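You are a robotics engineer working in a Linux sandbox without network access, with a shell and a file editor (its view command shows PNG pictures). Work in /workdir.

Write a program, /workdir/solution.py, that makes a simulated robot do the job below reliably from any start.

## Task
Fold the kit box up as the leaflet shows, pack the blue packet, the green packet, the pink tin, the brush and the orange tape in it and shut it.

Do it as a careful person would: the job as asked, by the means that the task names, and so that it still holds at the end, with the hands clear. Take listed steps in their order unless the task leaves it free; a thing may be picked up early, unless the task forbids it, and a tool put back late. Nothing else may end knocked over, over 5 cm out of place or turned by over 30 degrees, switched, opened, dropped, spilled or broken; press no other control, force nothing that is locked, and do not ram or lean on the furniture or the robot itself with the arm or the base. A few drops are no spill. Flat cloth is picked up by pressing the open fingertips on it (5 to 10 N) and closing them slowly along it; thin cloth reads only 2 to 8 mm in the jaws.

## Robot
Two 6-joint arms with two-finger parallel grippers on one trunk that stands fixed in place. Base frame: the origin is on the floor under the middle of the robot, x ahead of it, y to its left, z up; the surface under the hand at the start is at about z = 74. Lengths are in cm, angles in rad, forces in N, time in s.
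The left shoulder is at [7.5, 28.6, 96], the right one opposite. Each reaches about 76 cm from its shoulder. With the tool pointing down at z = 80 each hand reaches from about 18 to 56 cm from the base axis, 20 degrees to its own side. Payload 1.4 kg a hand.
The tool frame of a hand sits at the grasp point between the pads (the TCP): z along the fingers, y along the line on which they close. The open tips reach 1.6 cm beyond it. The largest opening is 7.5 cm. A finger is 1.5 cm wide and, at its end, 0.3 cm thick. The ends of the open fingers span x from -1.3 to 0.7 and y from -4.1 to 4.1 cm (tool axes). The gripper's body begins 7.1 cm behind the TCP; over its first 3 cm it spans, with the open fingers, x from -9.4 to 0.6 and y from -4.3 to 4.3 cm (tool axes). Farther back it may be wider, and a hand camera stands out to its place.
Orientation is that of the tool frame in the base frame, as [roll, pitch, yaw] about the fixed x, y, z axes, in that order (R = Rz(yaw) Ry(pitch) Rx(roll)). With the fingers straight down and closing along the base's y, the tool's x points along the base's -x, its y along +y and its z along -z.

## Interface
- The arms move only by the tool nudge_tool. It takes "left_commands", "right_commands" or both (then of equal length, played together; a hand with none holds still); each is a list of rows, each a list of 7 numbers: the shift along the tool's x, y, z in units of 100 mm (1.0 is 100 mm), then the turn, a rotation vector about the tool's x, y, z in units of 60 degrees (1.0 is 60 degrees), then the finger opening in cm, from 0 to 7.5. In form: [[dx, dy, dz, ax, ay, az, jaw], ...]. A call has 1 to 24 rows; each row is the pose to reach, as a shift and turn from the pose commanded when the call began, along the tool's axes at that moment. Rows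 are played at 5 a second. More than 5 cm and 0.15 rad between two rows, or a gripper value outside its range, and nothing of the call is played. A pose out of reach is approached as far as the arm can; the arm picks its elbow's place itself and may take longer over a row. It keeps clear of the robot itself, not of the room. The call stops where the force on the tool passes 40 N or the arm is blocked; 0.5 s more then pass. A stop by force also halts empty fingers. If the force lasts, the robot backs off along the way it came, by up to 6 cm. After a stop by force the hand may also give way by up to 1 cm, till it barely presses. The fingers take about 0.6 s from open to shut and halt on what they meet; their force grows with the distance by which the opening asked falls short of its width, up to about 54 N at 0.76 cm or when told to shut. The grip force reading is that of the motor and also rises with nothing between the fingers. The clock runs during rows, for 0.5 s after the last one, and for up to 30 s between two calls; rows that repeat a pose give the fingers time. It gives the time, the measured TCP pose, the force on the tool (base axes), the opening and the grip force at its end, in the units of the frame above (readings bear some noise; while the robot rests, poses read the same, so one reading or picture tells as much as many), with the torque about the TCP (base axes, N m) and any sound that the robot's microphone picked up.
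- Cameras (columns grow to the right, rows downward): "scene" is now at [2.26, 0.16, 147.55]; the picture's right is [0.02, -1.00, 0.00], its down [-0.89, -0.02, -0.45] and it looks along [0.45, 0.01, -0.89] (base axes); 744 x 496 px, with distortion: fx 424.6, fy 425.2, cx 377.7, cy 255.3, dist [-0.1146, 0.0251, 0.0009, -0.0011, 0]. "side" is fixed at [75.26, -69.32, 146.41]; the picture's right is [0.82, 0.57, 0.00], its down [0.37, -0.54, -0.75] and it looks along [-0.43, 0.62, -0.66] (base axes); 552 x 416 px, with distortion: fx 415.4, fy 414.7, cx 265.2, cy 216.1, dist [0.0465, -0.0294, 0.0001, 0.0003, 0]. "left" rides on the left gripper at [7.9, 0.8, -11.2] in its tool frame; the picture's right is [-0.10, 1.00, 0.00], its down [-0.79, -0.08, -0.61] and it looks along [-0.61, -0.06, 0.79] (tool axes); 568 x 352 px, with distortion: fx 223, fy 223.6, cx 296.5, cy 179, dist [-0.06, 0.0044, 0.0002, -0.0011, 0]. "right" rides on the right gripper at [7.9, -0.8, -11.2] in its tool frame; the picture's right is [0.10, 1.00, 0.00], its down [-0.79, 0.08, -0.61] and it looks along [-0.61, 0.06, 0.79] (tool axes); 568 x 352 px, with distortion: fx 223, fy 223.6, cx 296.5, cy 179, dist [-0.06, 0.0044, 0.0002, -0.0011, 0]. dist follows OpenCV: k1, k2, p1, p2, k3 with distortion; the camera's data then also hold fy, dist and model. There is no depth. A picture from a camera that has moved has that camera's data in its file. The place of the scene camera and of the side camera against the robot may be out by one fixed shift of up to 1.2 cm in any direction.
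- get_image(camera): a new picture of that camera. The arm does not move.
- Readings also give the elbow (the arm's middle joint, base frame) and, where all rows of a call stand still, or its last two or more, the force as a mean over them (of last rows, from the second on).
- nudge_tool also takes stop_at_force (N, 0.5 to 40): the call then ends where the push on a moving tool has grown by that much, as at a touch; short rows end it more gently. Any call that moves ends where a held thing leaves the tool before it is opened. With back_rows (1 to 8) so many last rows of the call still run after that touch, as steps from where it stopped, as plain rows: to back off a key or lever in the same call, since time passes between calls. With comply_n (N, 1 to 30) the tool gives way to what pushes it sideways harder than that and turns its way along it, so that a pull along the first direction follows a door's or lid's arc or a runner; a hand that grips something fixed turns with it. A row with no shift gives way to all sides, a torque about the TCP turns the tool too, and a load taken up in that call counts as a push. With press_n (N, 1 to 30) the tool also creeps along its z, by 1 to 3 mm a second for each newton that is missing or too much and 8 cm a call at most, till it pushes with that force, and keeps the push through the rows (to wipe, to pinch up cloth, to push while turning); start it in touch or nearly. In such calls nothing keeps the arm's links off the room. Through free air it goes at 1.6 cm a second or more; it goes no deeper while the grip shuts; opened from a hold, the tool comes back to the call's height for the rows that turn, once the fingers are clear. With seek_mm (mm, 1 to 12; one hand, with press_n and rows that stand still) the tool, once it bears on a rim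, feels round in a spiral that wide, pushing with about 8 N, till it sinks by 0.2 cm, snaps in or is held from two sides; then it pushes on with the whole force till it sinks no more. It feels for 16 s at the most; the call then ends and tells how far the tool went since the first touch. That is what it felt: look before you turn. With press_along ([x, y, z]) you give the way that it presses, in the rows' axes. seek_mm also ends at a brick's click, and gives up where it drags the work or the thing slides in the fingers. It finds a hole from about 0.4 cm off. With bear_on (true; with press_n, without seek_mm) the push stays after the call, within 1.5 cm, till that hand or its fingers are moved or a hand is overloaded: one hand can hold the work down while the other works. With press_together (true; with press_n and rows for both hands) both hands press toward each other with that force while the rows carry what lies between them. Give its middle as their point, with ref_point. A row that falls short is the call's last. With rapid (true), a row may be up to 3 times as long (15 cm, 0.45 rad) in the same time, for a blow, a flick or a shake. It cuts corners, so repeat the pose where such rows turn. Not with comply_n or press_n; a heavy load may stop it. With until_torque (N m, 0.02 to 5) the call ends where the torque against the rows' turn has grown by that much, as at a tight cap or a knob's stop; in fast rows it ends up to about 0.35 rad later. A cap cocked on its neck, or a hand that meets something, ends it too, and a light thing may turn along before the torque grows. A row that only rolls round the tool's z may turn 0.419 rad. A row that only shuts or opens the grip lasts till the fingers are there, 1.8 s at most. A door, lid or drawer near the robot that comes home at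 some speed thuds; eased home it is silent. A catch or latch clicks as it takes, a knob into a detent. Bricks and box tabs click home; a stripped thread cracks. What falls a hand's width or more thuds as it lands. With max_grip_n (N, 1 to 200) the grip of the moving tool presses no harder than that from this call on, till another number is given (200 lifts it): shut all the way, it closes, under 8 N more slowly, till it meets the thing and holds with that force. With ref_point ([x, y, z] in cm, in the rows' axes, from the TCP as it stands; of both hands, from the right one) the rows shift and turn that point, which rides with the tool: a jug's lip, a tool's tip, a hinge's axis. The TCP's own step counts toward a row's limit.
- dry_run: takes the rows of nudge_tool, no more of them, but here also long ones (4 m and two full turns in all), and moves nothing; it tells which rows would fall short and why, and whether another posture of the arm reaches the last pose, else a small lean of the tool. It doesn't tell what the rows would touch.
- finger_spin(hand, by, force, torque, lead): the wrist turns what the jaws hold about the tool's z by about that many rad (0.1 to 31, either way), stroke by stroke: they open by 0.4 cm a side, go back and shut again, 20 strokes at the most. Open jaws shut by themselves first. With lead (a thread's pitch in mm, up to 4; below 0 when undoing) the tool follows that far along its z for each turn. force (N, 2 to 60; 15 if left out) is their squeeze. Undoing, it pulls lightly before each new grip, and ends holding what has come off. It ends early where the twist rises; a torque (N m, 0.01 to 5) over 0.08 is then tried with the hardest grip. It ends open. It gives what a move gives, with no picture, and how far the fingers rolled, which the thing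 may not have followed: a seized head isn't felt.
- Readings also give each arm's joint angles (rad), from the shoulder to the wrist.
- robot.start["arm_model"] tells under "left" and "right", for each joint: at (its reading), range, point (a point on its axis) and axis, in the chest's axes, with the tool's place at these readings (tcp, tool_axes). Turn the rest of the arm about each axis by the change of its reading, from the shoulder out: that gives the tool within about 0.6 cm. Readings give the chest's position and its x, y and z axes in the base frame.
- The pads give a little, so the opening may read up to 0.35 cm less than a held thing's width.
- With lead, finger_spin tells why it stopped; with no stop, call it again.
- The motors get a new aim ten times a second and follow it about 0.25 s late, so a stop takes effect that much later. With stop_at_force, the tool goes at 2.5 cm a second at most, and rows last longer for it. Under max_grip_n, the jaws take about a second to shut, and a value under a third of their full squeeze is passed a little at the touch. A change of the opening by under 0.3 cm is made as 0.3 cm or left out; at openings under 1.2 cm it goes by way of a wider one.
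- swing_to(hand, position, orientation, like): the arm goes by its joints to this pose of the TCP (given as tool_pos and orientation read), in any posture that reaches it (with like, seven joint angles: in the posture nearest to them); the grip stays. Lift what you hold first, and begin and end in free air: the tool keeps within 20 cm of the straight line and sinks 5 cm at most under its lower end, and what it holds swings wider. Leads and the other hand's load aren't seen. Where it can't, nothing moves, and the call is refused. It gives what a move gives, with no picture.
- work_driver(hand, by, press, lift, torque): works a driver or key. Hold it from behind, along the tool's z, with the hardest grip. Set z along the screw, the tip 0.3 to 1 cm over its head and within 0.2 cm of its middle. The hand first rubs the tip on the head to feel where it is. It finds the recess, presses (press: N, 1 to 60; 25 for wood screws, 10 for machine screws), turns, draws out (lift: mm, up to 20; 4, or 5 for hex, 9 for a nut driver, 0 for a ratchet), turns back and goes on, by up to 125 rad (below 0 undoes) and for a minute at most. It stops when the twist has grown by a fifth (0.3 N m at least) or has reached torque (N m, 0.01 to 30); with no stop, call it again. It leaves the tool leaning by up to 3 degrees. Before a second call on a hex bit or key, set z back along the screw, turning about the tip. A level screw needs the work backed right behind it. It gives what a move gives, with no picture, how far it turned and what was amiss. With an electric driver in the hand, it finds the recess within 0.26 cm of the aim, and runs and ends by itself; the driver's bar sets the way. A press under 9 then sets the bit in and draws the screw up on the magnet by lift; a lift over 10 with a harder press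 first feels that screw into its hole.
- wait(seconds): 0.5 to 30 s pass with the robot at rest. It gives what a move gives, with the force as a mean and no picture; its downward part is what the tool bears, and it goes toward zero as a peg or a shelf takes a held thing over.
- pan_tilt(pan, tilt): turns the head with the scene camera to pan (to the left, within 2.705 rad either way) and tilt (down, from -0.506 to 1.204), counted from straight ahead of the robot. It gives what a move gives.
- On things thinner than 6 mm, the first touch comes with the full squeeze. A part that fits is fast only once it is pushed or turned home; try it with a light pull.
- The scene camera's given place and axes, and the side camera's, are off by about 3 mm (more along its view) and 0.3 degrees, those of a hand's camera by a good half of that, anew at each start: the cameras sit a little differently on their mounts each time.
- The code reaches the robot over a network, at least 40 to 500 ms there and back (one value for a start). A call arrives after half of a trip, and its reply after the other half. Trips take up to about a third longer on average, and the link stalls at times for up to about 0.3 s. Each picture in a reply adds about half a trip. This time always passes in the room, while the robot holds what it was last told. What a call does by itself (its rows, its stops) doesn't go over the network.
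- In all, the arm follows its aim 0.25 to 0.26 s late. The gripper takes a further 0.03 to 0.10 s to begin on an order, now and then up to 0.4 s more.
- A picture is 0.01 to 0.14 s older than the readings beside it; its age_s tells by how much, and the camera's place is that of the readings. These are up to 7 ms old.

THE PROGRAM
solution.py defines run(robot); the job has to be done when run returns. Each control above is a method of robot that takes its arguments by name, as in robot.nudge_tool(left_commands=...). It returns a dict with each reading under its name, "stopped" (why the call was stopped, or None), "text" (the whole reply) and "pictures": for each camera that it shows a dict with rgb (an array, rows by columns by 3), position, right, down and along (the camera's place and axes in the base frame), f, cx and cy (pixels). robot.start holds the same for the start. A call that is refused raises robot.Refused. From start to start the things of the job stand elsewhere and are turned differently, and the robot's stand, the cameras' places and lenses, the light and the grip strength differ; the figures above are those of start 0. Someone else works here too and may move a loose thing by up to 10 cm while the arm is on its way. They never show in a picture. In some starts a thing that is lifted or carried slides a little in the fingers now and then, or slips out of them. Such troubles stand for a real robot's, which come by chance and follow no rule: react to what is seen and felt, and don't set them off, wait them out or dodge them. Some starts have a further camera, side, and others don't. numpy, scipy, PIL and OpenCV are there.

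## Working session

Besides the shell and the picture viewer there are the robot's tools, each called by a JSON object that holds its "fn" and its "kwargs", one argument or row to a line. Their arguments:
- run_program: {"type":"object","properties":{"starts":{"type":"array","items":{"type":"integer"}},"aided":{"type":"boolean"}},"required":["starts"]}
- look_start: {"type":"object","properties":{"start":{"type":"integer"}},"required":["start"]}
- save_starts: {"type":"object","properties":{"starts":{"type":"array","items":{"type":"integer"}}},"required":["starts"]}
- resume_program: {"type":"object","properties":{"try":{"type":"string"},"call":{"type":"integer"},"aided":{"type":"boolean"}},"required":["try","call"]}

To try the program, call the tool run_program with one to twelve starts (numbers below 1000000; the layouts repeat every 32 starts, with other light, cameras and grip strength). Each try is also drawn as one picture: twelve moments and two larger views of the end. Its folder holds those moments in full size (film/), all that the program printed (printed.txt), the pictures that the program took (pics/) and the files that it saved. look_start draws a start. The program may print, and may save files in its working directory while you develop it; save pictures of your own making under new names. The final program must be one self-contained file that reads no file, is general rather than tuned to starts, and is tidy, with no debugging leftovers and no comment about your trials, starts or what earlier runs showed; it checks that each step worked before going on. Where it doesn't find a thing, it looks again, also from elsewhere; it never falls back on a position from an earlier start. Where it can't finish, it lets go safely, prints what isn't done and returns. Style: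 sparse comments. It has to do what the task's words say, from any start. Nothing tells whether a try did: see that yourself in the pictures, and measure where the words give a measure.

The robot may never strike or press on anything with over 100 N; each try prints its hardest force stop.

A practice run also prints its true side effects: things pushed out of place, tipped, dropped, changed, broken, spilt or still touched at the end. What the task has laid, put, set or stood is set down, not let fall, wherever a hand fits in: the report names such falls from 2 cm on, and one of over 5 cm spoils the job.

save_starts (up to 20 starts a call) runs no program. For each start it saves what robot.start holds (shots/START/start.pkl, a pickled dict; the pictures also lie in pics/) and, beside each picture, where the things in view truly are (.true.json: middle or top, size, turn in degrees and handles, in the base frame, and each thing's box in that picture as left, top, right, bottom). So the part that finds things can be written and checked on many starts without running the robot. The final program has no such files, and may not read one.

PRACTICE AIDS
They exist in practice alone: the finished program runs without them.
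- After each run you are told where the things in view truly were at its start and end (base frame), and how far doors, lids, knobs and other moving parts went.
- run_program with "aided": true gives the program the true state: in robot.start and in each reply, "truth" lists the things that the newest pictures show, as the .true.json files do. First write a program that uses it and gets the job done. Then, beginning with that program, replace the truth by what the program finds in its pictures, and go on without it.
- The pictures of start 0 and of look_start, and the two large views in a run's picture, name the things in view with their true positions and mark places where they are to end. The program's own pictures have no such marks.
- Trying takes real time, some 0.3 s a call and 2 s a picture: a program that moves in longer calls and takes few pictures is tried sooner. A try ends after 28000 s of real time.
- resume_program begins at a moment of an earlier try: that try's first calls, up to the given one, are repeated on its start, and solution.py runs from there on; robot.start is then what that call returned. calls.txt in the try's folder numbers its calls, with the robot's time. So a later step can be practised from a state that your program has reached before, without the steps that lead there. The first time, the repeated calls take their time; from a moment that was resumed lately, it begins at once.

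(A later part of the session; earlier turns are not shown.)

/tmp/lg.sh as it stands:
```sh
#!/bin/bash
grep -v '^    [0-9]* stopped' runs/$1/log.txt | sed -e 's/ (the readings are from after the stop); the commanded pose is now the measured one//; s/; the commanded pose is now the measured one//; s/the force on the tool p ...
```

```bash
cd /workdir; cat runs/075_start13/log.txt | sed 's/  */ /g' | cut -c1-200; grep -h flatten runs/074_start{0,1,13,15,29,6}/log.txt | sed 's/  */ /g'| cut -c1-140
```

```text
resumed /workdir/ck/074_start13_ears.pkl
299 515s raise r m2.3 | [38. -4. 1.] [-0.5 0.2 -0.1] fro 46/44 top 15/22 inn 22/24 s+ 77~84 fe+ 78/77 be+ 83~84 s- 86/82 fe- 87/88 be- 88/88
303 f/t/i 44 22 2 s/e 84 82 77 88 outer [-21.7 9.6] inner [-17.1 12. ] r [8.7 0.9] w 5.21 sq 0 F [ 1.6 -1.6]
304 f/t/i 44 22 2 s/e 84 82 77 88 outer [-21.7 4.6] inner [-17.1 7. ] r [4.1 2.7] w 5.21 sq 0 F [ 1.5 -1.2]
305 f/t/i 46 22 2 s/e 84 82 77 88 outer [-19.4 5.1] inner [-14.9 7.5] r [3.6 0.8] w 5.21 sq 0 F [-0.4 1. ]
306 f/t/i 62 23 2 s/e 84 82 81 88 outer [-17. 6.3] inner [-12.3 8.6] r [3.4 0.5] w 5.21 sq 0 F [-0.3 1.5]
307 f/t/i 74 26 2 s/e 84 82 85 88 outer [-14.7 6.8] inner [-10. 9.] r [3.3 0.3] w 5.21 sq 0 F [0.5 0.7]
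308 f/t/i 85 30 4 s/e 84 82 88 89 outer [-12.5 6.6] inner [-7.8 8.8] r [3.3 0.2] w 5.21 sq 0 F [ 1.1 -1.2]
309 f/t/i 84 30 4 s/e 84 82 88 88 outer [-12.9 6.6] inner [-8.1 8.7] r [3.2 0.2] w 5.21 sq 0 F [ 1.4 -1.5]
310 f/t/i 91 40 9 s/e 84 82 98 99 outer [-10.9 5.8] inner [-6. 7.8] r [ 3.3 -0.1] w 5.21 sq 0 F [ 1.2 -3.2]
311 f/t/i 91 44 40 s/e 84 82 98 96 outer [-9.9 4.2] inner [-5.2 5.7] r [ 3.3 -0.2] w 4.92 sq 1 F [-1.1 -6. ]
312 f/t/i 91 40 73 s/e 84 82 94 94 outer [-10.3 2.9] inner [-5.6 4.1] r [ 3.4 -0.2] w 4.92 sq 2 F [-1.4 -7.7]
313 f/t/i 90 38 92 s/e 84 82 92 92 outer [-9.8 2. ] inner [-5.6 2.9] r [ 4.2 -0.1] w 4.28 sq 1 F [-0.4 -8.9]
 314 stopped in row 4 (right hand): the held thing left the tool; the commanded pose is now the measured one
rolling the front wall over: the right arm stopped in row 4 (right hand): the held thing left the tool; the commanded pose is now the measured one
315 f/t/i 88 41 100 s/e 84 82 89 89 outer [-9.2 2. ] inner [-6.1 2.5] r [ 4.2 -0. ] w 3.14 sq 4 F [-0. 0.1]
317 f/t/i 51 22 54 s/e 84 82 83 88 outer [-12. 5.8] inner [-4.6 6.9] r [ 6.4 -5.2] w 7.50 sq 0 F [-0.3 1.8]
318 f/t/i 51 22 54 s/e 84 82 83 88 outer [-12.1 12. ] inner [-4.7 13. ] r [11.4 -1.5] w 7.50 sq 0 F [-0.4 2.3]
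320 f/t/i 51 22 54 s/e 84 82 83 88 outer [17.2 0.5] inner [17.2 0.5] r [ 14.1 -26.6] w 0.00 sq 46 F [0. 0.1]
322 f/t/i 50 22 54 s/e 84 82 82 88 outer [17. 5.1] inner [19.5 4.5] r [ 18.5 -26.3] w 3.00 sq 0 F [1.1 1.8]
323 f/t/i 50 22 54 s/e 84 82 82 88 outer [17. 11.3] inner [19.6 10.7] r [ 23.5 -22.7] w 3.00 sq 0 F [0.3 0.4]
327 555s review None | [38. -4. 1.] [-0.4 0.3 -0.1] fro 42/50 top 61/22 inn 82/75 s+ 81/84 fe+ 77/82
331 f/t/i 50 22 54 s/e 84 82 82 88 outer [5. 7.3] inner [5. 7.3] r [ 12.3 -12.8] w 0.00 sq 46 F [1.8 2.4]
332 f/t/i 50 22 54 s/e 84 82 82 88 outer [5.3 1. ] inner [5.3 1. ] r [ 7.4 -16.7] w 0.00 sq 46 F [1.9 3.6]
333 f/t/i 50 22 54 s/e 84 82 82 88 outer [5.3 0.6] inner [5.3 0.6] r [ 7. -16.9] w 0.00 sq 46 F [ -0.2 -17.1]
337 f/t/i 50 22 54 s/e 84 82 82 88 outer [-14.3 9.7] inner [-6.9 11.2] r [ 8.6 -0.8] w 7.50 sq 0 F [-1. 2.6]
338 f/t/i 50 22 54 s/e 84 82 82 88 outer [-14.3 2.4] inner [-7. 4.] r [ 2.7 -5. ] w 7.50 sq 0 F [-1. 2.9]
339 f/t/i 50 22 54 s/e 84 82 82 88 outer [-13.1 2.5] inner [-5.8 4.1] r [ 3.4 -5.9] w 7.50 sq 0 F [ 0.2 -0.7]
340 f/t/i 54 22 53 s/e 84 82 83 88 outer [-12.1 3.5] inner [-5. 6.] r [ 5.4 -4.9] w 7.50 sq 0 F [0.4 2.1]
341 f/t/i 70 22 53 s/e 84 82 86 88 outer [-10.7 4. ] inner [-4.1 7.5] r [ 6.6 -2.2] w 7.50 sq 0 F [1.3 1.2]
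342 f/t/i 88 22 53 s/e 84 82 89 89 outer [-9.3 4.3] inner [-3.2 8.7] r [6.4 1.1] w 7.50 sq 0 F [1.9 1.5]
343 f/t/i 91 22 53 s/e 84 82 92 92 outer [-9.1 4.7] inner [-4.8 7.9] r [4.4 1. ] w 5.40 sq 1 F [2.4 0. ]
344 f/t/i 90 22 53 s/e 84 82 91 91 outer [-9.3 4.7] inner [-4.9 7.9] r [4.4 0.9] w 5.40 sq 0 F [2.1 0. ]
345 f/t/i 82 30 73 s/e 84 82 88 88 outer [-10. 3.] inner [-5.5 5.2] r [ 4.2 -0.2] w 5.09 sq 1 F [ 1.3 -3.6]
346 f/t/i 88 35 90 s/e 84 83 89 89 outer [-9.6 2. ] inner [-5.2 3.1] r [ 4.5 -0.2] w 4.52 sq 1 F [-1.1 -2.4]
347 f/t/i 88 36 97 s/e 84 84 89 89 outer [-9.6 1.7] inner [-5.5 2.6] r [ 4.7 -0.2] w 4.24 sq 2 F [-1.7 -5.4]
 348 stopped in row 8 (right hand): the held thing left the tool; the commanded pose is now the measured one
rolling the front wall over: the right arm stopped in row 8 (right hand): the held thing left the tool; the commanded pose is now the measured one
349 f/t/i 89 39 105 s/e 84 85 89 89 outer [-9.3 1.6] inner [-6.1 2. ] r [ 4.7 -0.1] w 3.25 sq 3 F [-0.1 0.7]
351 f/t/i 51 22 60 s/e 84 82 82 88 outer [-11.9 5.7] inner [-4.5 6.6] r [ 6.8 -4.7] w 7.50 sq 0 F [-0. 0.9]
352 f/t/i 51 22 60 s/e 84 82 82 88 outer [-12.1 11.8] inner [-4.6 12.7] r [11.2 -0.4] w 7.50 sq 0 F [0.3 0.2]
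354 f/t/i 51 22 60 s/e 84 82 82 88 outer [5.3 0.7] inner [5.3 0.7] r [ 9.1 -15.9] w 0.00 sq 46 F [0.1 0.4]
356 f/t/i 50 22 60 s/e 84 82 82 88 outer [5.3 4.7] inner [8.2 4. ] r [ 13.3 -15.9] w 3.00 sq 0 F [-0.3 -0.3]
357 f/t/i 50 22 60 s/e 84 82 82 88 outer [ 5.1 10.8] inner [ 8. 10.1] r [ 17.8 -11.7] w 3.00 sq 0 F [-0.1 -0.1]
361 609s review None | [38. -3. 1.] [-0.4 0.3 -0.1] top 67/22 inn 89/82
365 f/t/i 50 22 60 s/e 84 82 82 88 outer [5.3 7.3] inner [5.3 7.3] r [ 13.9 -11.6] w 0.00 sq 46 F [ 0.4 -0. ]
366 f/t/i 50 22 60 s/e 84 82 82 88 outer [5.3 1. ] inner [5.3 1. ] r [ 9.2 -15.8] w 0.00 sq 46 F [1.6 2.1]
367 f/t/i 50 22 60 s/e 84 82 82 88 outer [5.5 0.5] inner [5.5 0.5] r [ 9. -16.3] w 0.00 sq 46 F [ -0.5 -17.4]
371 f/t/i 50 22 60 s/e 84 82 82 88 outer [-14.5 9.5] inner [-7.1 11.1] r [8.4 0.2] w 7.50 sq 0 F [-0.1 0.6]
372 f/t/i 50 22 60 s/e 84 82 82 88 outer [-14.4 2.6] inner [-7.1 4.2] r [ 3.3 -4.4] w 7.50 sq 0 F [-0.8 2.4]
373 f/t/i 50 22 60 s/e 84 82 82 88 outer [-13.5 2.5] inner [-6.2 4. ] r [ 3.8 -5.2] w 7.50 sq 0 F [ 0.7 -1.3]
374 f/t/i 55 22 60 s/e 84 82 83 88 outer [-12. 3.7] inner [-4.9 6. ] r [ 6. -4.3] w 7.50 sq 0 F [ 1.4 -1.2]
375 f/t/i 70 22 60 s/e 84 82 86 88 outer [-10.8 4.3] inner [-4. 7.4] r [ 6.9 -1.8] w 7.50 sq 0 F [ 2.3 -0.8]
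376 f/t/i 87 22 60 s/e 84 82 89 89 outer [-9.5 4.5] inner [-3. 8.2] r [6.6 1.1] w 7.50 sq 0 F [2.4 1. ]
377 f/t/i 91 22 60 s/e 84 82 92 93 outer [-9.1 4.7] inner [-4.5 7.5] r [4.5 1. ] w 5.38 sq 0 F [ 2.9 -1.1]
378 f/t/i 90 22 60 s/e 84 82 91 91 outer [-9.3 4.7] inner [-4.7 7.5] r [4.5 0.9] w 5.38 sq 1 F [ 2.1 -0.3]
379 f/t/i 84 29 77 s/e 84 82 88 89 outer [-9.8 3.2] inner [-5.1 5.2] r [4.4 0.2] w 5.09 sq 1 F [ 0.9 -4. ]
380 f/t/i 88 33 97 s/e 84 84 89 89 outer [-9.7 2.1] inner [-5.3 3.2] r [4.5 0.2] w 4.52 sq 1 F [-1.5 -2.1]
381 f/t/i 89 38 105 s/e 84 85 89 89 outer [-10.1 1.6] inner [-6. 2.4] r [4.4 0.2] w 4.26 sq 1 F [-1.5 -4.4]
382 f/t/i 89 40 109 s/e 84 86 90 90 outer [-9.2 1.3] inner [-6. 1.7] r [4.9 0.2] w 3.27 sq 2 F [-1.1 -4.3]
 383 stopped in row 4 (right hand): the held thing left the tool; the commanded pose is now the measured one
rolling the front wall over: the right arm stopped in row 4 (right hand): the held thing left the tool; the commanded pose is now the measured one
384 f/t/i 90 45 115 s/e 84 87 90 90 outer [-9.2 1.2] inner [-6.9 1.3] r [4.7 0.2] w 2.28 sq 2 F [-0. 0.3]
386 f/t/i 51 22 66 s/e 84 82 82 88 outer [-12.3 5.2] inner [-4.8 5.7] r [ 6.4 -4.3] w 7.50 sq 0 F [ 0.4 -0.4]
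387 f/t/i 51 22 66 s/e 84 82 82 88 outer [-12.2 11.2] inner [-4.7 11.7] r [10.4 0.2] w 7.50 sq 0 F [0. 0.4]
389 f/t/i 51 22 66 s/e 84 82 82 88 outer [5.6 0.6] inner [5.6 0.6] r [ 11.1 -14.9] w 0.00 sq 46 F [-0. -0.1]
391 f/t/i 51 22 66 s/e 84 82 82 88 outer [5.7 5. ] inner [8.2 4. ] r [ 15.2 -14.2] w 3.00 sq 0 F [-0.3 -0.3]
392 f/t/i 51 22 66 s/e 84 82 82 88 outer [ 5.6 11.3] inner [ 8.1 10.3] r [19.3 -9.3] w 3.00 sq 0 F [-1. -1.6]
396 662s review None | [38. -3. 1.] [-0.4 0.3 -0.1] inn 96/88 fe+ 83/82
400 f/t/i 51 22 66 s/e 84 82 82 88 outer [5.3 7.2] inner [5.3 7.2] r [15.1 -9.8] w 0.00 sq 45 F [0.4 0.1]
401 f/t/i 51 22 66 s/e 84 82 82 88 outer [5.5 1.1] inner [5.5 1.1] r [ 11.2 -14.5] w 0.00 sq 46 F [1.3 1.7]
402 f/t/i 51 22 66 s/e 84 82 82 88 outer [5.7 0.5] inner [5.7 0.5] r [ 11. -15.2] w 0.00 sq 46 F [ -1.8 -19.4]
406 f/t/i 51 22 66 s/e 84 82 82 88 outer [-14.5 9.5] inner [-7.1 11. ] r [8.2 1.2] w 7.50 sq 0 F [-0.4 1.7]
407 f/t/i 51 22 66 s/e 84 82 82 88 outer [-14.3 2.3] inner [-7. 3.8] r [ 3.6 -4.4] w 7.50 sq 0 F [-0.9 2.5]
408 f/t/i 51 22 66 s/e 84 82 82 88 outer [-13.2 2.5] inner [-5.9 4. ] r [ 4.6 -4.9] w 7.50 sq 0 F [-0.3 1.2]
409 f/t/i 57 22 66 s/e 84 82 83 88 outer [-12. 3.5] inner [-4.8 5.6] r [ 6.3 -3.7] w 7.50 sq 0 F [0.7 0.2]
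410 f/t/i 71 22 66 s/e 84 82 86 88 outer [-10.8 4. ] inner [-3.8 6.5] r [ 6.9 -1.7] w 7.50 sq 0 F [1.6 1.1]
411 f/t/i 88 22 66 s/e 84 82 89 89 outer [-9.5 4.2] inner [-2.7 7.2] r [6.5 0.9] w 7.50 sq 0 F [2.5 1.5]
412 f/t/i 86 22 66 s/e 84 82 89 89 outer [-9.5 4.2] inner [-4.7 6.3] r [ 4.6 -0. ] w 5.26 sq 0 F [2.1 2.4]
413 f/t/i 88 28 86 s/e 84 82 89 89 outer [-9.5 2.4] inner [-4.9 4.1] r [ 4.5 -0.1] w 4.98 sq 0 F [ 0.2 -2.4]
414 f/t/i 89 28 95 s/e 84 83 90 90 outer [-9.6 2.3] inner [-5.3 3.4] r [ 4.4 -0.1] w 4.43 sq 0 F [ 0.6 -6.5]
415 f/t/i 89 31 101 s/e 84 84 89 89 outer [-9.6 1.9] inner [-5.6 2.8] r [ 4.5 -0.1] w 4.14 sq 1 F [-0.2 -7.3]
 416 stopped in row 4 (right hand): the held thing left the tool; the commanded pose is now the measured one
rolling the front wall over: the right arm stopped in row 4 (right hand): the held thing left the tool; the commanded pose is now the measured one
417 f/t/i 89 36 106 s/e 84 85 89 89 outer [-9.4 1.9] inner [-6.1 2.3] r [ 4.4 -0.1] w 3.33 sq 1 F [-0.2 -0.6]
419 f/t/i 52 23 66 s/e 84 82 83 88 outer [-12.3 5.7] inner [-4.8 6.7] r [ 7.1 -3.4] w 7.50 sq 0 F [-0.1 2. ]
420 f/t/i 52 23 66 s/e 84 82 83 88 outer [-12.3 11.7] inner [-4.8 12.6] r [10.9 1.1] w 7.50 sq 0 F [0.1 0.7]
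422 f/t/i 52 23 66 s/e 84 82 83 88 outer [5.8 0.6] inner [5.8 0.6] r [ 11.3 -14.9] w 0.00 sq 46 F [0.5 0.8]
424 f/t/i 51 23 66 s/e 84 81 82 88 outer [6.6 5. ] inner [8. 4.] r [ 15.2 -13.9] w 3.00 sq 0 F [-0.4 0.5]
425 f/t/i 51 23 66 s/e 84 81 82 88 outer [ 6.4 11.1] inner [ 7.9 10.1] r [19. -9.1] w 3.00 sq 0 F [-0.3 0.3]
429 710s review None | [37. -3. 1.] [-0.5 0.3 -0.2] fe- 95/88 be- 86/85
433 f/t/i 51 23 66 s/e 84 81 82 88 outer [5.7 6.8] inner [5.7 6.8] r [ 15.2 -10.2] w 0.00 sq 46 F [1.2 1.7]
434 f/t/i 51 23 66 s/e 84 81 82 88 outer [5.3 1.2] inner [5.3 1.2] r [ 11.3 -14.2] w 0.00 sq 46 F [1.3 1.5]
435 f/t/i 51 23 66 s/e 84 81 82 88 outer [5.6 0.5] inner [5.6 0.5] r [ 11. -14.9] w 0.00 sq 46 F [ -1. -18.2]
439 f/t/i 51 23 66 s/e 84 81 82 88 outer [-14.5 9.6] inner [-7.2 11.1] r [8.2 1.4] w 7.50 sq 0 F [ 0.3 -0.5]
440 f/t/i 51 23 66 s/e 84 81 82 88 outer [-14.4 2.7] inner [-7.1 4.3] r [ 3.8 -3.9] w 7.50 sq 0 F [-0. -0.1]
441 f/t/i 51 23 66 s/e 84 81 82 88 outer [-13.2 2.7] inner [-5.9 4.2] r [ 4.7 -4.7] w 7.50 sq 0 F [ 0.2 -0. ]
442 f/t/i 57 23 66 s/e 84 81 84 88 outer [-11.9 3.4] inner [-4.7 5.6] r [ 6.4 -3.7] w 7.50 sq 0 F [0.2 1.1]
443 f/t/i 71 23 66 s/e 84 81 86 88 outer [-10.7 4. ] inner [-3.6 6.6] r [ 7. -1.6] w 7.50 sq 0 F [1.2 1. ]
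444 f/t/i 87 23 66 s/e 84 81 89 89 outer [-9.4 4.3] inner [-2.6 7.4] r [6.7 1. ] w 7.50 sq 0 F [2.5 0.3]
445 f/t/i 90 22 66 s/e 84 81 92 92 outer [-9.2 4.5] inner [-4.4 6.7] r [4.5 0.8] w 5.30 sq 1 F [2.2 0.2]
446 f/t/i 88 22 66 s/e 84 81 89 89 outer [-9.4 4.5] inner [-4.7 6.7] r [4.5 0.6] w 5.30 sq 1 F [ 2.2 -0.2]
447 f/t/i 86 27 85 s/e 84 82 89 89 outer [-9.7 2.7] inner [-5. 4.4] r [ 4.4 -0.1] w 5.00 sq 0 F [-0.6 -1.4]
448 f/t/i 88 31 98 s/e 84 84 89 89 outer [-9.7 2. ] inner [-5.4 3.1] r [ 4.5 -0. ] w 4.43 sq 1 F [-1.4 -2.1]
449 f/t/i 89 33 102 s/e 84 84 89 89 outer [-9.8 1.9] inner [-5.7 2.7] r [ 4.5 -0. ] w 4.14 sq 1 F [-1.4 -6.6]
 450 stopped in row 4 (right hand): the held thing left the tool; the commanded pose is now the measured one
rolling the front wall over: the right arm stopped in row 4 (right hand): the held thing left the tool; the commanded pose is now the measured one
451 f/t/i 89 36 107 s/e 84 85 90 90 outer [-9.3 1.9] inner [-6.1 2.3] r [ 4.4 -0. ] w 3.15 sq 3 F [-0.1 0.3]
453 f/t/i 52 22 66 s/e 84 82 83 88 outer [-12.3 5.8] inner [-4.9 6.7] r [ 7. -3.4] w 7.45 sq 0 F [0.1 1.1]
454 f/t/i 52 22 66 s/e 84 82 83 88 outer [-12.1 11.8] inner [-4.7 12.7] r [11.1 1. ] w 7.45 sq 0 F [0. 0.9]
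456 f/t/i 52 22 66 s/e 84 82 83 88 outer [5.6 0.6] inner [5.6 0.6] r [ 11.1 -14.9] w 0.00 sq 46 F [0.1 0.2]
458 f/t/i 51 22 66 s/e 84 82 82 88 outer [6.4 4.7] inner [7.8 3.7] r [ 14.7 -14. ] w 3.00 sq 0 F [0.1 1.2]
459 f/t/i 51 22 66 s/e 84 82 82 88 outer [ 6.3 11. ] inner [ 7.7 10. ] r [18.7 -9.2] w 3.00 sq 0 F [-1.1 -0.9]
463 760s review None | [37. -3. 1.] [-0.4 0.3 -0.1] fe- 90/88
467 f/t/i 51 22 66 s/e 84 82 82 88 outer [5.2 7.1] inner [5.2 7.1] r [15. -9.8] w 0.00 sq 46 F [2.2 3.2]
468 f/t/i 51 22 66 s/e 84 82 82 88 outer [5.2 1.1] inner [5.2 1.1] r [ 11.1 -14.3] w 0.00 sq 46 F [2.1 3.3]
469 f/t/i 51 22 66 s/e 84 82 82 88 outer [5.5 0.5] inner [5.5 0.5] r [ 10.9 -15. ] w 0.00 sq 46 F [ -0.3 -17.6]
473 f/t/i 51 22 66 s/e 84 82 82 88 outer [-14.2 9.5] inner [-6.9 11. ] r [8.4 1.1] w 7.45 sq 0 F [-0.6 1.7]
474 f/t/i 51 22 66 s/e 84 82 82 88 outer [-14.2 2.4] inner [-6.9 4. ] r [ 3.8 -4.3] w 7.45 sq 0 F [-1.1 3.2]
475 f/t/i 51 22 66 s/e 84 82 82 88 outer [-12.9 2.7] inner [-5.6 4.2] r [ 4.9 -4.9] w 7.45 sq 0 F [-0.8 1.9]
476 f/t/i 56 22 66 s/e 84 82 83 88 outer [-11.9 3.4] inner [-4.8 5.5] r [ 6.2 -3.9] w 7.47 sq 0 F [0.2 1.8]
477 f/t/i 70 22 66 s/e 84 82 86 88 outer [-10.7 4. ] inner [-3.7 6.6] r [ 7. -1.7] w 7.47 sq 1 F [1. 2.1]
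478 f/t/i 87 22 66 s/e 84 82 89 89 outer [-9.4 4.3] inner [-2.6 7.4] r [6.7 0.9] w 7.47 sq 1 F [2.5 0.7]
479 f/t/i 87 22 66 s/e 84 82 89 89 outer [-9.4 4.4] inner [-4.5 6.6] r [4.7 0.3] w 5.30 sq 0 F [2.3 0.6]
480 f/t/i 85 22 66 s/e 84 82 88 88 outer [-9.6 4.3] inner [-4.7 6.5] r [4.7 0.1] w 5.30 sq 1 F [2.1 1. ]
481 f/t/i 85 28 84 s/e 84 83 89 89 outer [-9.7 2.6] inner [-5. 4.3] r [ 4.6 -0.2] w 5.02 sq 0 F [-0.3 -1.3]
482 f/t/i 88 33 100 s/e 84 84 89 89 outer [-9.7 1.6] inner [-5.4 2.7] r [ 4.7 -0.1] w 4.46 sq 1 F [-0.8 -1.2]
483 f/t/i 89 35 104 s/e 84 85 89 89 outer [-9.8 1.4] inner [-5.7 2.1] r [ 4.8 -0.1] w 4.20 sq 1 F [-1.2 -4.6]
484 f/t/i 89 38 108 s/e 84 86 90 90 outer [-9.3 1.3] inner [-6. 1.7] r [ 4.9 -0. ] w 3.31 sq 2 F [-0.1 -5.5]
 485 stopped in row 5 (right hand): the held thing left the tool; the commanded pose is now the measured one
rolling the front wall over: the right arm stopped in row 5 (right hand): the held thing left the tool; the commanded pose is now the measured one
486 f/t/i 89 46 113 s/e 84 87 90 90 outer [-9.2 1.3] inner [-6.9 1.4] r [4.6 0.1] w 2.30 sq 2 F [-0. 0.5]
488 f/t/i 52 23 66 s/e 84 82 82 88 outer [-12.2 5.3] inner [-4.8 5.7] r [ 6.6 -4.1] w 7.49 sq 0 F [0.3 0.2]
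489 f/t/i 52 23 66 s/e 84 82 82 88 outer [-12.3 11.3] inner [-4.8 11.7] r [10.3 0.6] w 7.49 sq 0 F [0.2 1.7]
491 f/t/i 52 23 66 s/e 84 82 82 88 outer [5.5 0.6] inner [5.5 0.6] r [ 11.4 -14.5] w 0.00 sq 46 F [0.3 0.7]
493 f/t/i 51 23 66 s/e 84 82 82 88 outer [5.7 5.1] inner [8.2 4.2] r [ 15.6 -13.6] w 3.00 sq 0 F [-1.3 -2. ]
494 f/t/i 51 23 66 s/e 84 82 82 88 outer [ 5.5 11.1] inner [ 8. 10.1] r [19.3 -8.9] w 3.00 sq 0 F [-0.5 -0.7]
498 815s review None | [37. -3. 1.] [-0.4 0.3 -0. ] 
502 f/t/i 51 23 66 s/e 84 82 82 88 outer [5.1 7.4] inner [5.1 7.4] r [15.3 -9.1] w 0.00 sq 46 F [2.2 2.8]
503 f/t/i 51 23 66 s/e 84 82 82 88 outer [5.3 1. ] inner [5.3 1. ] r [ 11.4 -14.2] w 0.00 sq 46 F [2.6 4.2]
504 f/t/i 51 23 66 s/e 84 82 82 88 outer [5.5 0.5] inner [5.5 0.5] r [ 11.2 -14.7] w 0.00 sq 46 F [ -0.4 -17.2]
508 f/t/i 51 23 66 s/e 84 82 82 88 outer [-14.3 9.5] inner [-7. 11.] r [8.2 1.3] w 7.49 sq 0 F [-0.8 2.4]
509 f/t/i 51 23 66 s/e 84 82 82 88 outer [-14.2 2.7] inner [-6.9 4.2] r [ 4. -4.] w 7.49 sq 0 F [-1.2 3.1]
510 f/t/i 51 23 66 s/e 84 82 82 88 outer [-13.1 2.7] inner [-5.8 4.2] r [ 4.8 -4.7] w 7.49 sq 0 F [-0.7 2.6]
511 f/t/i 57 23 66 s/e 84 82 83 88 outer [-11.8 3.4] inner [-4.7 5.5] r [ 6.4 -3.7] w 7.49 sq 0 F [0. 1.4]
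512 f/t/i 71 23 66 s/e 84 82 86 88 outer [-10.6 4. ] inner [-3.6 6.6] r [ 7.1 -1.5] w 7.49 sq 0 F [1.2 1. ]
513 f/t/i 86 23 66 s/e 84 82 89 89 outer [-9.5 4.3] inner [-2.6 7.4] r [6.8 0.9] w 7.50 sq 1 F [2.1 1.5]
514 f/t/i 91 23 66 s/e 84 82 93 93 outer [-9.1 4.5] inner [-4.3 6.7] r [4.5 0.8] w 5.26 sq 1 F [1.7 0.9]
515 f/t/i 87 23 66 s/e 84 82 89 89 outer [-9.5 4.4] inner [-4.7 6.7] r [4.5 0.5] w 5.26 sq 1 F [1.8 0.5]
516 f/t/i 86 29 85 s/e 84 82 89 89 outer [-9.7 2.7] inner [-5.2 4.5] r [4.3 0.1] w 4.86 sq 0 F [-0.4 -2.2]
517 f/t/i 88 30 98 s/e 84 84 89 89 outer [-9.8 2.2] inner [-5.4 3.4] r [4.3 0.1] w 4.58 sq 1 F [-1.3 -2.7]
518 f/t/i 89 35 105 s/e 84 85 89 89 outer [-10. 1.8] inner [-5.9 2.6] r [4.4 0.1] w 4.20 sq 1 F [-1.6 -5.1]
519 f/t/i 89 38 108 s/e 84 86 90 90 outer [-9.3 1.5] inner [-6. 2.] r [4.8 0.1] w 3.40 sq 1 F [-0.9 -4.8]
 520 stopped in row 8 (right hand): the held thing left the tool; the commanded pose is now the measured one
rolling the front wall over: the right arm stopped in row 8 (right hand): the held thing left the tool; the commanded pose is now the measured one
521 f/t/i 90 45 115 s/e 84 87 90 90 outer [-9.2 1.4] inner [-7. 1.5] r [4.5 0.1] w 2.22 sq 3 F [-0. 0.2]
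523 f/t/i 52 23 67 s/e 84 82 82 88 outer [-12.6 5.3] inner [-5.1 5.8] r [ 6.4 -3.8] w 7.50 sq 0 F [0.5 0.5]
524 f/t/i 52 23 67 s/e 84 82 82 88 outer [-12.3 11.6] inner [-4.8 12.1] r [10.5 1. ] w 7.50 sq 0 F [ 0.5 -0.7]
526 f/t/i 52 23 67 s/e 84 82 82 88 outer [5.5 0.5] inner [5.5 0.5] r [ 11.4 -14.5] w 0.00 sq 46 F [0.4 0.8]
528 f/t/i 51 23 67 s/e 84 82 82 88 outer [5.6 5. ] inner [8.1 4. ] r [ 15.6 -13.5] w 3.00 sq 0 F [-0.2 0.2]
529 f/t/i 51 23 67 s/e 84 82 82 88 outer [ 5.5 11. ] inner [ 7.9 10. ] r [19.2 -8.7] w 3.00 sq 0 F [-0.3 -0.1]
533 871s review None | [37. -3. 1.] [-0.4 0.3 -0.1] 
537 f/t/i 51 23 67 s/e 84 82 82 88 outer [5.3 7.3] inner [5.3 7.3] r [15.5 -9.2] w 0.00 sq 46 F [0.9 1.1]
538 f/t/i 51 23 67 s/e 84 82 82 88 outer [5.3 1.3] inner [5.3 1.3] r [ 11.7 -13.9] w 0.00 sq 46 F [1.5 2. ]
539 f/t/i 51 23 67 s/e 84 82 82 88 outer [5.5 0.4] inner [5.5 0.4] r [ 11.3 -14.7] w 0.00 sq 45 F [ -0.6 -18.1]
543 f/t/i 51 23 67 s/e 84 82 82 88 outer [-14.4 9.5] inner [-7. 11.1] r [8.2 1.5] w 7.50 sq 0 F [-0.5 1.8]
544 f/t/i 51 23 68 s/e 84 82 82 88 outer [-14.2 2.4] inner [-6.9 4. ] r [ 4. -4.1] w 7.50 sq 0 F [-0.8 2. ]
545 f/t/i 52 23 68 s/e 84 82 82 88 outer [-13.2 2.7] inner [-5.9 4.2] r [ 4.9 -4.5] w 7.50 sq 0 F [0.1 0.5]
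546 f/t/i 56 24 67 s/e 84 82 83 88 outer [-12. 3.5] inner [-4.8 5.5] r [ 6.3 -3.6] w 7.50 sq 0 F [0.4 1.6]
547 f/t/i 72 23 67 s/e 84 82 86 88 outer [-10.8 4.1] inner [-3.7 6.6] r [ 6.9 -1.2] w 7.50 sq 0 F [1.5 0.7]
548 f/t/i 88 23 67 s/e 84 82 90 90 outer [-9.5 4.3] inner [-2.6 7.2] r [6.5 1.2] w 7.50 sq 0 F [2.3 1.1]
549 f/t/i 85 23 67 s/e 84 82 89 89 outer [-9.7 4.4] inner [-4.8 6.4] r [4.6 0.1] w 5.28 sq 1 F [ 3.4 -0.5]
550 f/t/i 87 29 90 s/e 84 83 89 89 outer [-9.5 2.3] inner [-5. 3.8] r [ 4.5 -0. ] w 4.71 sq 1 F [ 0.3 -1.8]
551 f/t/i 88 30 100 s/e 84 84 89 89 outer [-9.5 1.6] inner [-5.2 2.6] r [ 5. -0.2] w 4.43 sq 4 F [-0.1 -3.5]
 552 stopped in row 3 (right hand): the held thing left the tool; the commanded pose is now the measured one
rolling the front wall over: the right arm stopped in row 3 (right hand): the held thing left the tool; the commanded pose is now the measured one
553 f/t/i 89 31 104 s/e 84 84 89 89 outer [-9.4 1.4] inner [-5.3 2.2] r [ 5.1 -0.2] w 4.16 sq 2 F [-0.1 0.2]
555 f/t/i 59 24 67 s/e 84 82 84 88 outer [-12.1 4.9] inner [-4.8 6.3] r [ 6.6 -2.6] w 7.47 sq 0 F [0.2 2.1]
556 f/t/i 52 24 67 s/e 84 82 84 88 outer [-13.6 11.2] inner [-6.2 12.6] r [9.7 2.3] w 7.47 sq 0 F [0.3 0.4]
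558 f/t/i 52 24 67 s/e 84 82 84 88 outer [5.5 0.6] inner [5.5 0.6] r [ 11.6 -14.3] w 0.00 sq 46 F [0.4 0.8]
560 f/t/i 51 24 67 s/e 84 82 82 88 outer [6.3 4.8] inner [7.7 3.9] r [ 15.3 -13.2] w 3.00 sq 0 F [0.3 1.6]
561 f/t/i 51 24 67 s/e 84 82 82 88 outer [ 6.1 10.7] inner [7.5 9.8] r [18.8 -8.5] w 3.00 sq 0 F [0.2 1.1]
565 917s review None | [37. -3. 1.] [-0.4 0.3 0.2] 
569 f/t/i 51 24 67 s/e 84 82 82 88 outer [5.4 7.3] inner [5.4 7.3] r [15.6 -9.1] w 0.00 sq 46 F [0.3 0. ]
570 f/t/i 51 24 67 s/e 84 82 82 88 outer [5.4 1. ] inner [5.4 1. ] r [ 11.7 -14. ] w 0.00 sq 46 F [1.1 1.7]
571 f/t/i 51 24 67 s/e 84 82 82 88 outer [5.5 0.5] inner [5.5 0.5] r [ 11.5 -14.5] w 0.00 sq 47 F [ -0.8 -17.5]
575 f/t/i 51 24 67 s/e 84 82 82 88 outer [-14.3 9.8] inner [-7. 11.4] r [8.4 1.8] w 7.47 sq 0 F [-0. -0.4]
576 f/t/i 51 24 67 s/e 84 82 82 88 outer [-14.2 2.7] inner [-6.9 4.3] r [ 4. -3.8] w 7.47 sq 0 F [-0.7 1.5]
577 f/t/i 51 24 67 s/e 84 82 82 88 outer [-13. 2.7] inner [-5.7 4.3] r [ 5. -4.6] w 7.47 sq 0 F [-0.4 1.1]
578 f/t/i 57 24 67 s/e 84 82 83 88 outer [-11.8 3.3] inner [-4.6 5.4] r [ 6.4 -3.7] w 7.47 sq 0 F [0. 1.5]
579 f/t/i 71 24 67 s/e 84 82 86 88 outer [-10.7 3.9] inner [-3.6 6.5] r [ 7. -1.5] w 7.49 sq 0 F [1.5 0.4]
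580 f/t/i 87 24 67 s/e 84 82 89 89 outer [-9.4 4.2] inner [-2.5 7.2] r [6.7 1. ] w 7.49 sq 1 F [2.2 1. ]
581 f/t/i 90 23 67 s/e 84 82 92 92 outer [-9.2 4.4] inner [-4.4 6.6] r [4.5 0.8] w 5.26 sq 1 F [ 2.6 -1. ]
582 f/t/i 87 23 67 s/e 84 82 89 89 outer [-9.4 4.3] inner [-4.7 6.5] r [4.5 0.4] w 5.26 sq 1 F [ 2. -0.1]
583 f/t/i 85 28 84 s/e 84 83 89 89 outer [-9.8 2.6] inner [-5.1 4.4] r [ 4.4 -0.1] w 4.98 sq 0 F [ 0.1 -3.5]
584 f/t/i 88 31 98 s/e 84 84 89 89 outer [-9.8 2.1] inner [-5.5 3.2] r [ 4.4 -0. ] w 4.41 sq 1 F [-0.7 -3.8]
585 f/t/i 89 36 105 s/e 84 85 89 89 outer [-10.2 1.5] inner [-5.9 2.3] r [4.5 0. ] w 4.41 sq 0 F [-1.4 -4.5]
586 f/t/i 89 38 108 s/e 84 86 90 90 outer [-9.3 1.3] inner [-6. 1.8] r [4.9 0. ] w 3.31 sq 1 F [-0.8 -4.8]
 587 stopped in row 6 (right hand): the held thing left the tool; the commanded pose is now the measured one
rolling the front wall over: the right arm stopped in row 6 (right hand): the held thing left the tool; the commanded pose is now the measured one
588 f/t/i 89 45 114 s/e 84 87 90 90 outer [-9.2 1.3] inner [-6.9 1.5] r [4.6 0.1] w 2.30 sq 4 F [0. 0.2]
590 f/t/i 52 23 67 s/e 84 82 82 88 outer [-12.2 5.6] inner [-4.7 6.1] r [ 6.9 -3.7] w 7.50 sq 0 F [ 0.3 -0.9]
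591 f/t/i 52 23 67 s/e 84 82 82 88 outer [-12.2 11.5] inner [-4.7 12. ] r [10.6 0.9] w 7.50 sq 0 F [ 0.2 -0.4]
593 f/t/i 52 23 67 s/e 84 82 82 88 outer [5.6 0.6] inner [5.6 0.6] r [ 11.5 -14.5] w 0.00 sq 46 F [0.1 0.4]
595 f/t/i 51 23 67 s/e 84 82 82 88 outer [5.7 4.7] inner [8.2 3.7] r [ 15.5 -13.8] w 3.00 sq 0 F [1.4 2.9]
596 f/t/i 51 23 67 s/e 84 82 82 88 outer [ 5.5 11.2] inner [ 8. 10.2] r [19.4 -8.7] w 3.00 sq 0 F [0.2 0.6]
600 972s review None | [37. -2. 1.] [-0.4 0.3 0.1] 
604 f/t/i 51 23 67 s/e 84 82 82 88 outer [5.3 7.3] inner [5.3 7.3] r [15.4 -9.2] w 0.00 sq 46 F [1.4 2. ]
605 f/t/i 51 23 67 s/e 84 82 82 88 outer [5.4 1.1] inner [5.4 1.1] r [ 11.6 -14.1] w 0.00 sq 46 F [1.9 3. ]
606 f/t/i 51 23 67 s/e 84 82 82 88 outer [5.5 0.5] inner [5.5 0.5] r [ 11.3 -14.6] w 0.00 sq 46 F [ -0.6 -17.3]
610 f/t/i 51 23 67 s/e 84 82 82 88 outer [-14.5 9.5] inner [-7.1 11. ] r [8.1 1.5] w 7.50 sq 0 F [-0.2 1.1]
611 f/t/i 51 23 67 s/e 84 82 82 88 outer [-14.4 2.7] inner [-7.1 4.3] r [ 3.9 -3.8] w 7.50 sq 0 F [-0.6 1.9]
612 f/t/i 51 23 67 s/e 84 82 82 88 outer [-13.4 2.8] inner [-6.1 4.3] r [ 4.7 -4.4] w 7.50 sq 0 F [ 1. -2.1]
613 f/t/i 56 23 67 s/e 84 82 83 88 outer [-11.9 3.6] inner [-4.7 5.7] r [ 6.5 -3.6] w 7.50 sq 0 F [ 0.9 -0.4]
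614 f/t/i 70 23 67 s/e 84 82 86 88 outer [-10.7 4.1] inner [-3.6 6.7] r [ 7.1 -1.4] w 7.50 sq 0 F [1.7 0. ]
615 f/t/i 87 23 67 s/e 84 82 89 89 outer [-9.3 4.4] inner [-2.5 7.5] r [6.7 1.3] w 7.50 sq 1 F [2.4 0.3]
616 f/t/i 88 23 67 s/e 84 82 89 89 outer [-9.3 4.4] inner [-2.5 7.5] r [6.6 1.4] w 7.50 sq 0 F [ 2.4 -0.3]
617 f/t/i 89 23 67 s/e 84 82 91 91 outer [-9.3 4.5] inner [-4.5 6.8] r [4.5 0.8] w 5.28 sq 2 F [ 2.6 -1.1]
618 f/t/i 89 23 67 s/e 84 82 90 90 outer [-9.3 4.5] inner [-4.5 6.7] r [4.4 0.8] w 5.28 sq 1 F [1.3 0.5]
619 f/t/i 87 23 67 s/e 84 82 89 89 outer [-9.5 4.5] inner [-4.7 6.7] r [4.5 0.6] w 5.28 sq 1 F [0.9 1. ]
620 f/t/i 85 27 85 s/e 84 83 90 90 outer [-9.8 2.9] inner [-5.2 4.7] r [4.4 0.1] w 5.00 sq 0 F [-0.7 -2. ]
621 f/t/i 87 31 100 s/e 84 85 89 89 outer [-9.9 2.2] inner [-5.6 3.4] r [4.3 0.2] w 4.43 sq 1 F [-1.5 -2.9]
622 f/t/i 89 38 114 s/e 84 86 90 90 outer [-10.6 1.2] inner [-6.5 1.9] r [4.5 0.2] w 4.14 sq 2 F [-2.2 -1.8]
623 f/t/i 89 38 114 s/e 84 86 90 90 outer [-9.6 0.6] inner [-6.3 1.1] r [ 5.3 -0. ] w 3.29 sq 1 F [-2.1 -1.2]
624 f/t/i 90 42 120 s/e 84 87 90 90 outer [-9.3 0.6] inner [-7.1 0.8] r [ 5.2 -0. ] w 2.28 sq 0 F [-1.2 -1.4]
625 f/t/i 91 57 122 s/e 84 88 90 90 outer [-9.5 0.6] inner [-8.7 0.6] r [ 5. -0.2] w 0.82 sq 60 F [-1.6 3.2]
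625 1012s tuck r m3.9 -0.74 [ 0.4 -9.1 0.6] 0.82 60.0 | [37. -3. 1.] [-0.5 0.4 -1. ] fro 45/91 top 62/57 inn 95/179 fe+ 85/90 s- 84/88
~~~~~~~~~^^^^^^^^^^^^^^^^^^^^^
 File "solution.py", line 2279, in seat
 raise KeyError
KeyError

150 262s flatten r m3.6 side+ | [ 36. -11. 13.] [-0.5 0.2 0.3] s+ 85/85 fe+ -29/-28 be+ -20/-31
164 291s flatten r m3.9 side- | [ 36. -11. 13.] [-0.5 0.2 0.4] be+ -30/-31 s- 84/84 fe- -28/-29 be- -32/-32
528 979s flatten l m3.3 wing+ | [39. -4. -4.] [-0.6 0.1 0.2] fla 51/60 w+ 92/93 be- 84/88
542 1008s flatten l m4.6 wing- | [39. -4. -4.] [-0.5 0.1 0.1] w- 92/92
170 299s flatten r m2.3 side+ | [ 37. -11. 17.] [ 0.8 -0.6 0.1] s+ 83/85 fe+ -30/-29 be+ -32/-46
184 330s flatten r m3.9 side- | [ 37. -11. 17.] [ 0.8 -0.6 0. ] be+ -32/-32 s- 86/86 fe- -29/-29 be- -32/-33
116 166s flatten r m2.8 side+ | [ 39. -2. -19.] [-0.5 0.3 -0.2] s+ 82/84 fe+ -37/-36 be+ -34/-41
131 198s flatten l m3.9 side- | [ 39. -2. -19.] [-0.5 0.4 -0.2] be+ -34~-35 s- 82/82 fe- -5/-6 be- -5/-6
126 192s flatten r m2.4 side+ | [ 41. 0. -21.] [0.5 0.6 0.5] s+ 85/85 fe+ -36/-36 be+ -35/-36
141 223s flatten l m3.9 side- | [ 41. -0. -22.] [0.4 0.6 0.4] s- 83/82 fe- -6/-6 be- -6/-6
193 315s flatten l m2.8 side+ | [44. -8. 35.] [0.1 0.7 0.9] s+ 83/84 fe+ -23~-1 be+ -22/-23
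207 343s flatten r m3.9 side- | [44. -8. 35.] [0. 0.6 0.9] fe+ -23~-23 s- 87/81 fe- -24/-26 be- 2/-28
159 295s flatten r m3.0 side+ | [ 40. -10. -20.] [ 0.3 0.2 -0.3] s+ 85/85 fe+ -37/-37 be+ -34/-43
174 332s flatten l m3.9 side- | [ 40. -10. -20.] be+ -36~-37 s- 82/82 fe- -4/-6 be- -6/-6
```

```bash
cd /workdir; f() { awk -v a=$2 -v b=$3 '$1>=a && $1<=b' runs/$1/forces.txt | sed 's/  */ /g; s/\[ /[/g' | cut -c1-175; echo; }; f 074_start14 148 158; f 074_start14 160 168; f 074_start1 403 413; f 074_start0 393 403; f 072_start16 182 192; for s in 0 1 6 13 15 29; do /tmp/lg.sh 074_start$s 120 | grep -E 'side\+' | grep -v 'flatten' | sed "s/^/$s: /"; done | head -40
```

```text
152 l plan [0. 0. -20.] read [-1.1 -2.7 20.9] felt [2. 0.3 -17.6] q [0.4 1.1 1. 0.8 1.3 -0.6] tip [52.9 6.4 73.6] z [0.1 -0.3 -1. ] w 6.7 
153 l plan [-1.8 -1. -20. ] read [3.1 -0.4 18.3] felt [-0.8 -1.1 -17.1] q [0.4 1.1 1. 0.8 1.3 -0.6] tip [52.9 6.2 73.6] z [0.1 -0.3 -0.9] w 4.7 
154 l plan [0. 0. -11.6] read [0.9 -0.1 8.5] felt [-1.1 0.8 -7. ] q [0.7 0.8 1.7 -0.1 2. -0.7] tip [52. 5.9 75.4] z [0.7 0. -0.7] w 3.6 

164 l plan [0. 0. -20.] read [-0.2 -1.7 20.1] felt [1.7 -0.2 -18.5] q [0.4 1.1 1.2 0.5 1.2 -0.6] tip [54. 3.7 73.7] z [0.2 -0.4 -0.9] w 6.8 

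407 l plan [0. 0. -20.] read [-3.7 -0.5 22.1] felt [0.7 0.8 -19.6] q [0.4 0.9 1.5 0.9 1.6 -1. ] tip [44.8 19.1 74. ] z [-0.1 -0. -1. ] w 6.0 
408 l plan [-2. -0.4 -20. ] read [4.1 0.6 18.7] felt [-1.9 0.5 -19.4] q [0.4 0.9 1.5 0.9 1.6 -1. ] tip [44.8 18.8 74. ] z [-0.1 -0. -1. ] w 4.2 
409 l plan [0. 0. -11.6] read [2. -1.4 8. ] felt [-0.6 1. -7.6] q [0.6 0.6 2.3 -0.3 2.1 -0.9] tip [44.1 18.5 75.3] z [0.7 0.1 -0.7] w 3.0 

397 l plan [0. 0. -20.] read [-2.8 -0.1 22.1] felt [1.5 -0.1 -20.1] q [0.4 0.8 1.6 0.8 1.5 -1. ] tip [43.4 18.7 74.1] z [-0.1 -0. -1. ] w 6.0 
398 l plan [-2. -0.4 -20. ] read [3.9 -0.2 19.2] felt [-1.2 -0.5 -19.8] q [0.4 0.8 1.6 0.8 1.5 -1. ] tip [43.5 18.5 74.1] z [-0.1 -0. -1. ] w 4.1 
399 l plan [0. 0. -11.6] read [-1.3 -1. 11.6] felt [1.6 0.4 -9.5] q [0.6 0.6 2.3 -0.4 2.1 -0.8] tip [42.5 18.5 75.5] z [0.7 0.1 -0.7] w 3.0 

186 l plan [0. 0. -20.] read [-5. -0.7 23.2] felt [0.8 1.8 -19.4] q [0.4 1.1 0.9 1. 1.5 -0.6] tip [52.5 12.3 74.6] z [0.1 -0.2 -1. ] w 6.7 
187 l plan [-1.6 -1.1 -20. ] read [2.6 1.8 21.4] felt [-1.8 0.2 -19.5] q [0.4 1.2 0.9 1. 1.5 -0.6] tip [52.9 12.4 74.6] z [0.1 -0.2 -1. ] w 5.2 
188 l plan [0. 0. -11.6] read [-1. 0.2 12.2] felt [-1.1 0.7 -9. ] q [0.6 0.9 1.7 0.2 2.2 -0.6] tip [52.4 12.2 76.5] z [0.7 0.2 -0.7] w 4.0 

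0: folding the side+: the right arm stopped in row 12 (right hand): the held thing left the tool
0: 125 212s pinch r m0.8 side+ [42.] [4.7 16.1 3.7 24.9] | [36 -10 12.] [-0.4 0.3 0.3] s+ 25/29
0: 137 239s roll l m0.7 side+ [151.] 0.39 | [36 -11 13.] [-0.5 0.2 0.4] s+ 74/76 fe+ 0/-3 be+ 0/-3
1: 118 199s pinch r m0.8 side+ [42.] [4.9 15.2 3.6 0 ] | [36 -11 16.] [1 -0.4 -0.6] 
1: folding the side+: the right arm stopped in row 10 (right hand): the held thing left the tool
1: 145 249s pinch r m1.3 side+ [42.] [4.8 15.2 3.3 27.9] | [37 -11 16.] [0.9 -0.4 0.2] s+ 25/27
1: 157 274s roll l m1.5 side+ [151.] 0.39 | [37 -11 17.] [0.7 -0.6 -0.1] s+ 73/76 fe+ 0/-3 be+ 0/-3
6: folding the side+: the right arm stopped in row 13 (right hand): the held thing left the tool
6: 145 264s roll r m0.5 side+ [145.] 0.2 | [40 -10 -20.] s+ 72/72
13: 91 122s pinch r m1.3 side+ [42.] [4.7 11.4 4 15.2] | [39 -2 -16.] [-0.4 0.3 -0.4] s+ 21/20
13: 102 138s roll r m0.9 side+ [145.] 0.19 | [39 -2 -19.] [-0.4 0.3 -0.1] s+ 69/71
15: 79 115s pinch r m1.3 side+ [42.] [4.8 16.6 4.1 15.3] | [43 -1 -20.] [0.6 0.7 0.7] s+ 20/21
15: 91 132s pinch r m1.3 side+ [42.] [4.5 19.1 2.8 13.9] | [43 -0 -19.] [0.6 0.7 -0.1] s+ 37/41
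15: 112 164s roll r m2.5 side+ [151.] 0.39 | [41 0 -22.] [0.5 0.7 0.4] s+ 75/75 fe+ 0/-7 be+ 0/-6
29: 118 184s pinch l m0.8 side+ [42.] [4.8 11.9 3.7 0.1] | [45 -8 31.] [-0 0.7 1.3] 
29: folding the side+: the left arm stopped in row 3 (left hand): the arm was blocked (hand on something outside)
29: 143 225s pinch l m1.0 side+ [42.] [4.8 11.1 3.7 0 ] | [44 -8 32.] [-0.1 0.6 0.8] 
29: folding the side+: the left arm stopped in row 3 (left hand): the arm was blocked (hand on something outside)
29: 168 267s pinch l m1.3 side+ [42.] [4.6 8.2 4 15.3] | [43 -8 32.] [0 0.7 0.9] s+ 24/21
29: 179 287s roll l m0.9 side+ [151.] 0.29 | [44 -8 35.] [0.1 0.7 0.9] s+ 76/75
```

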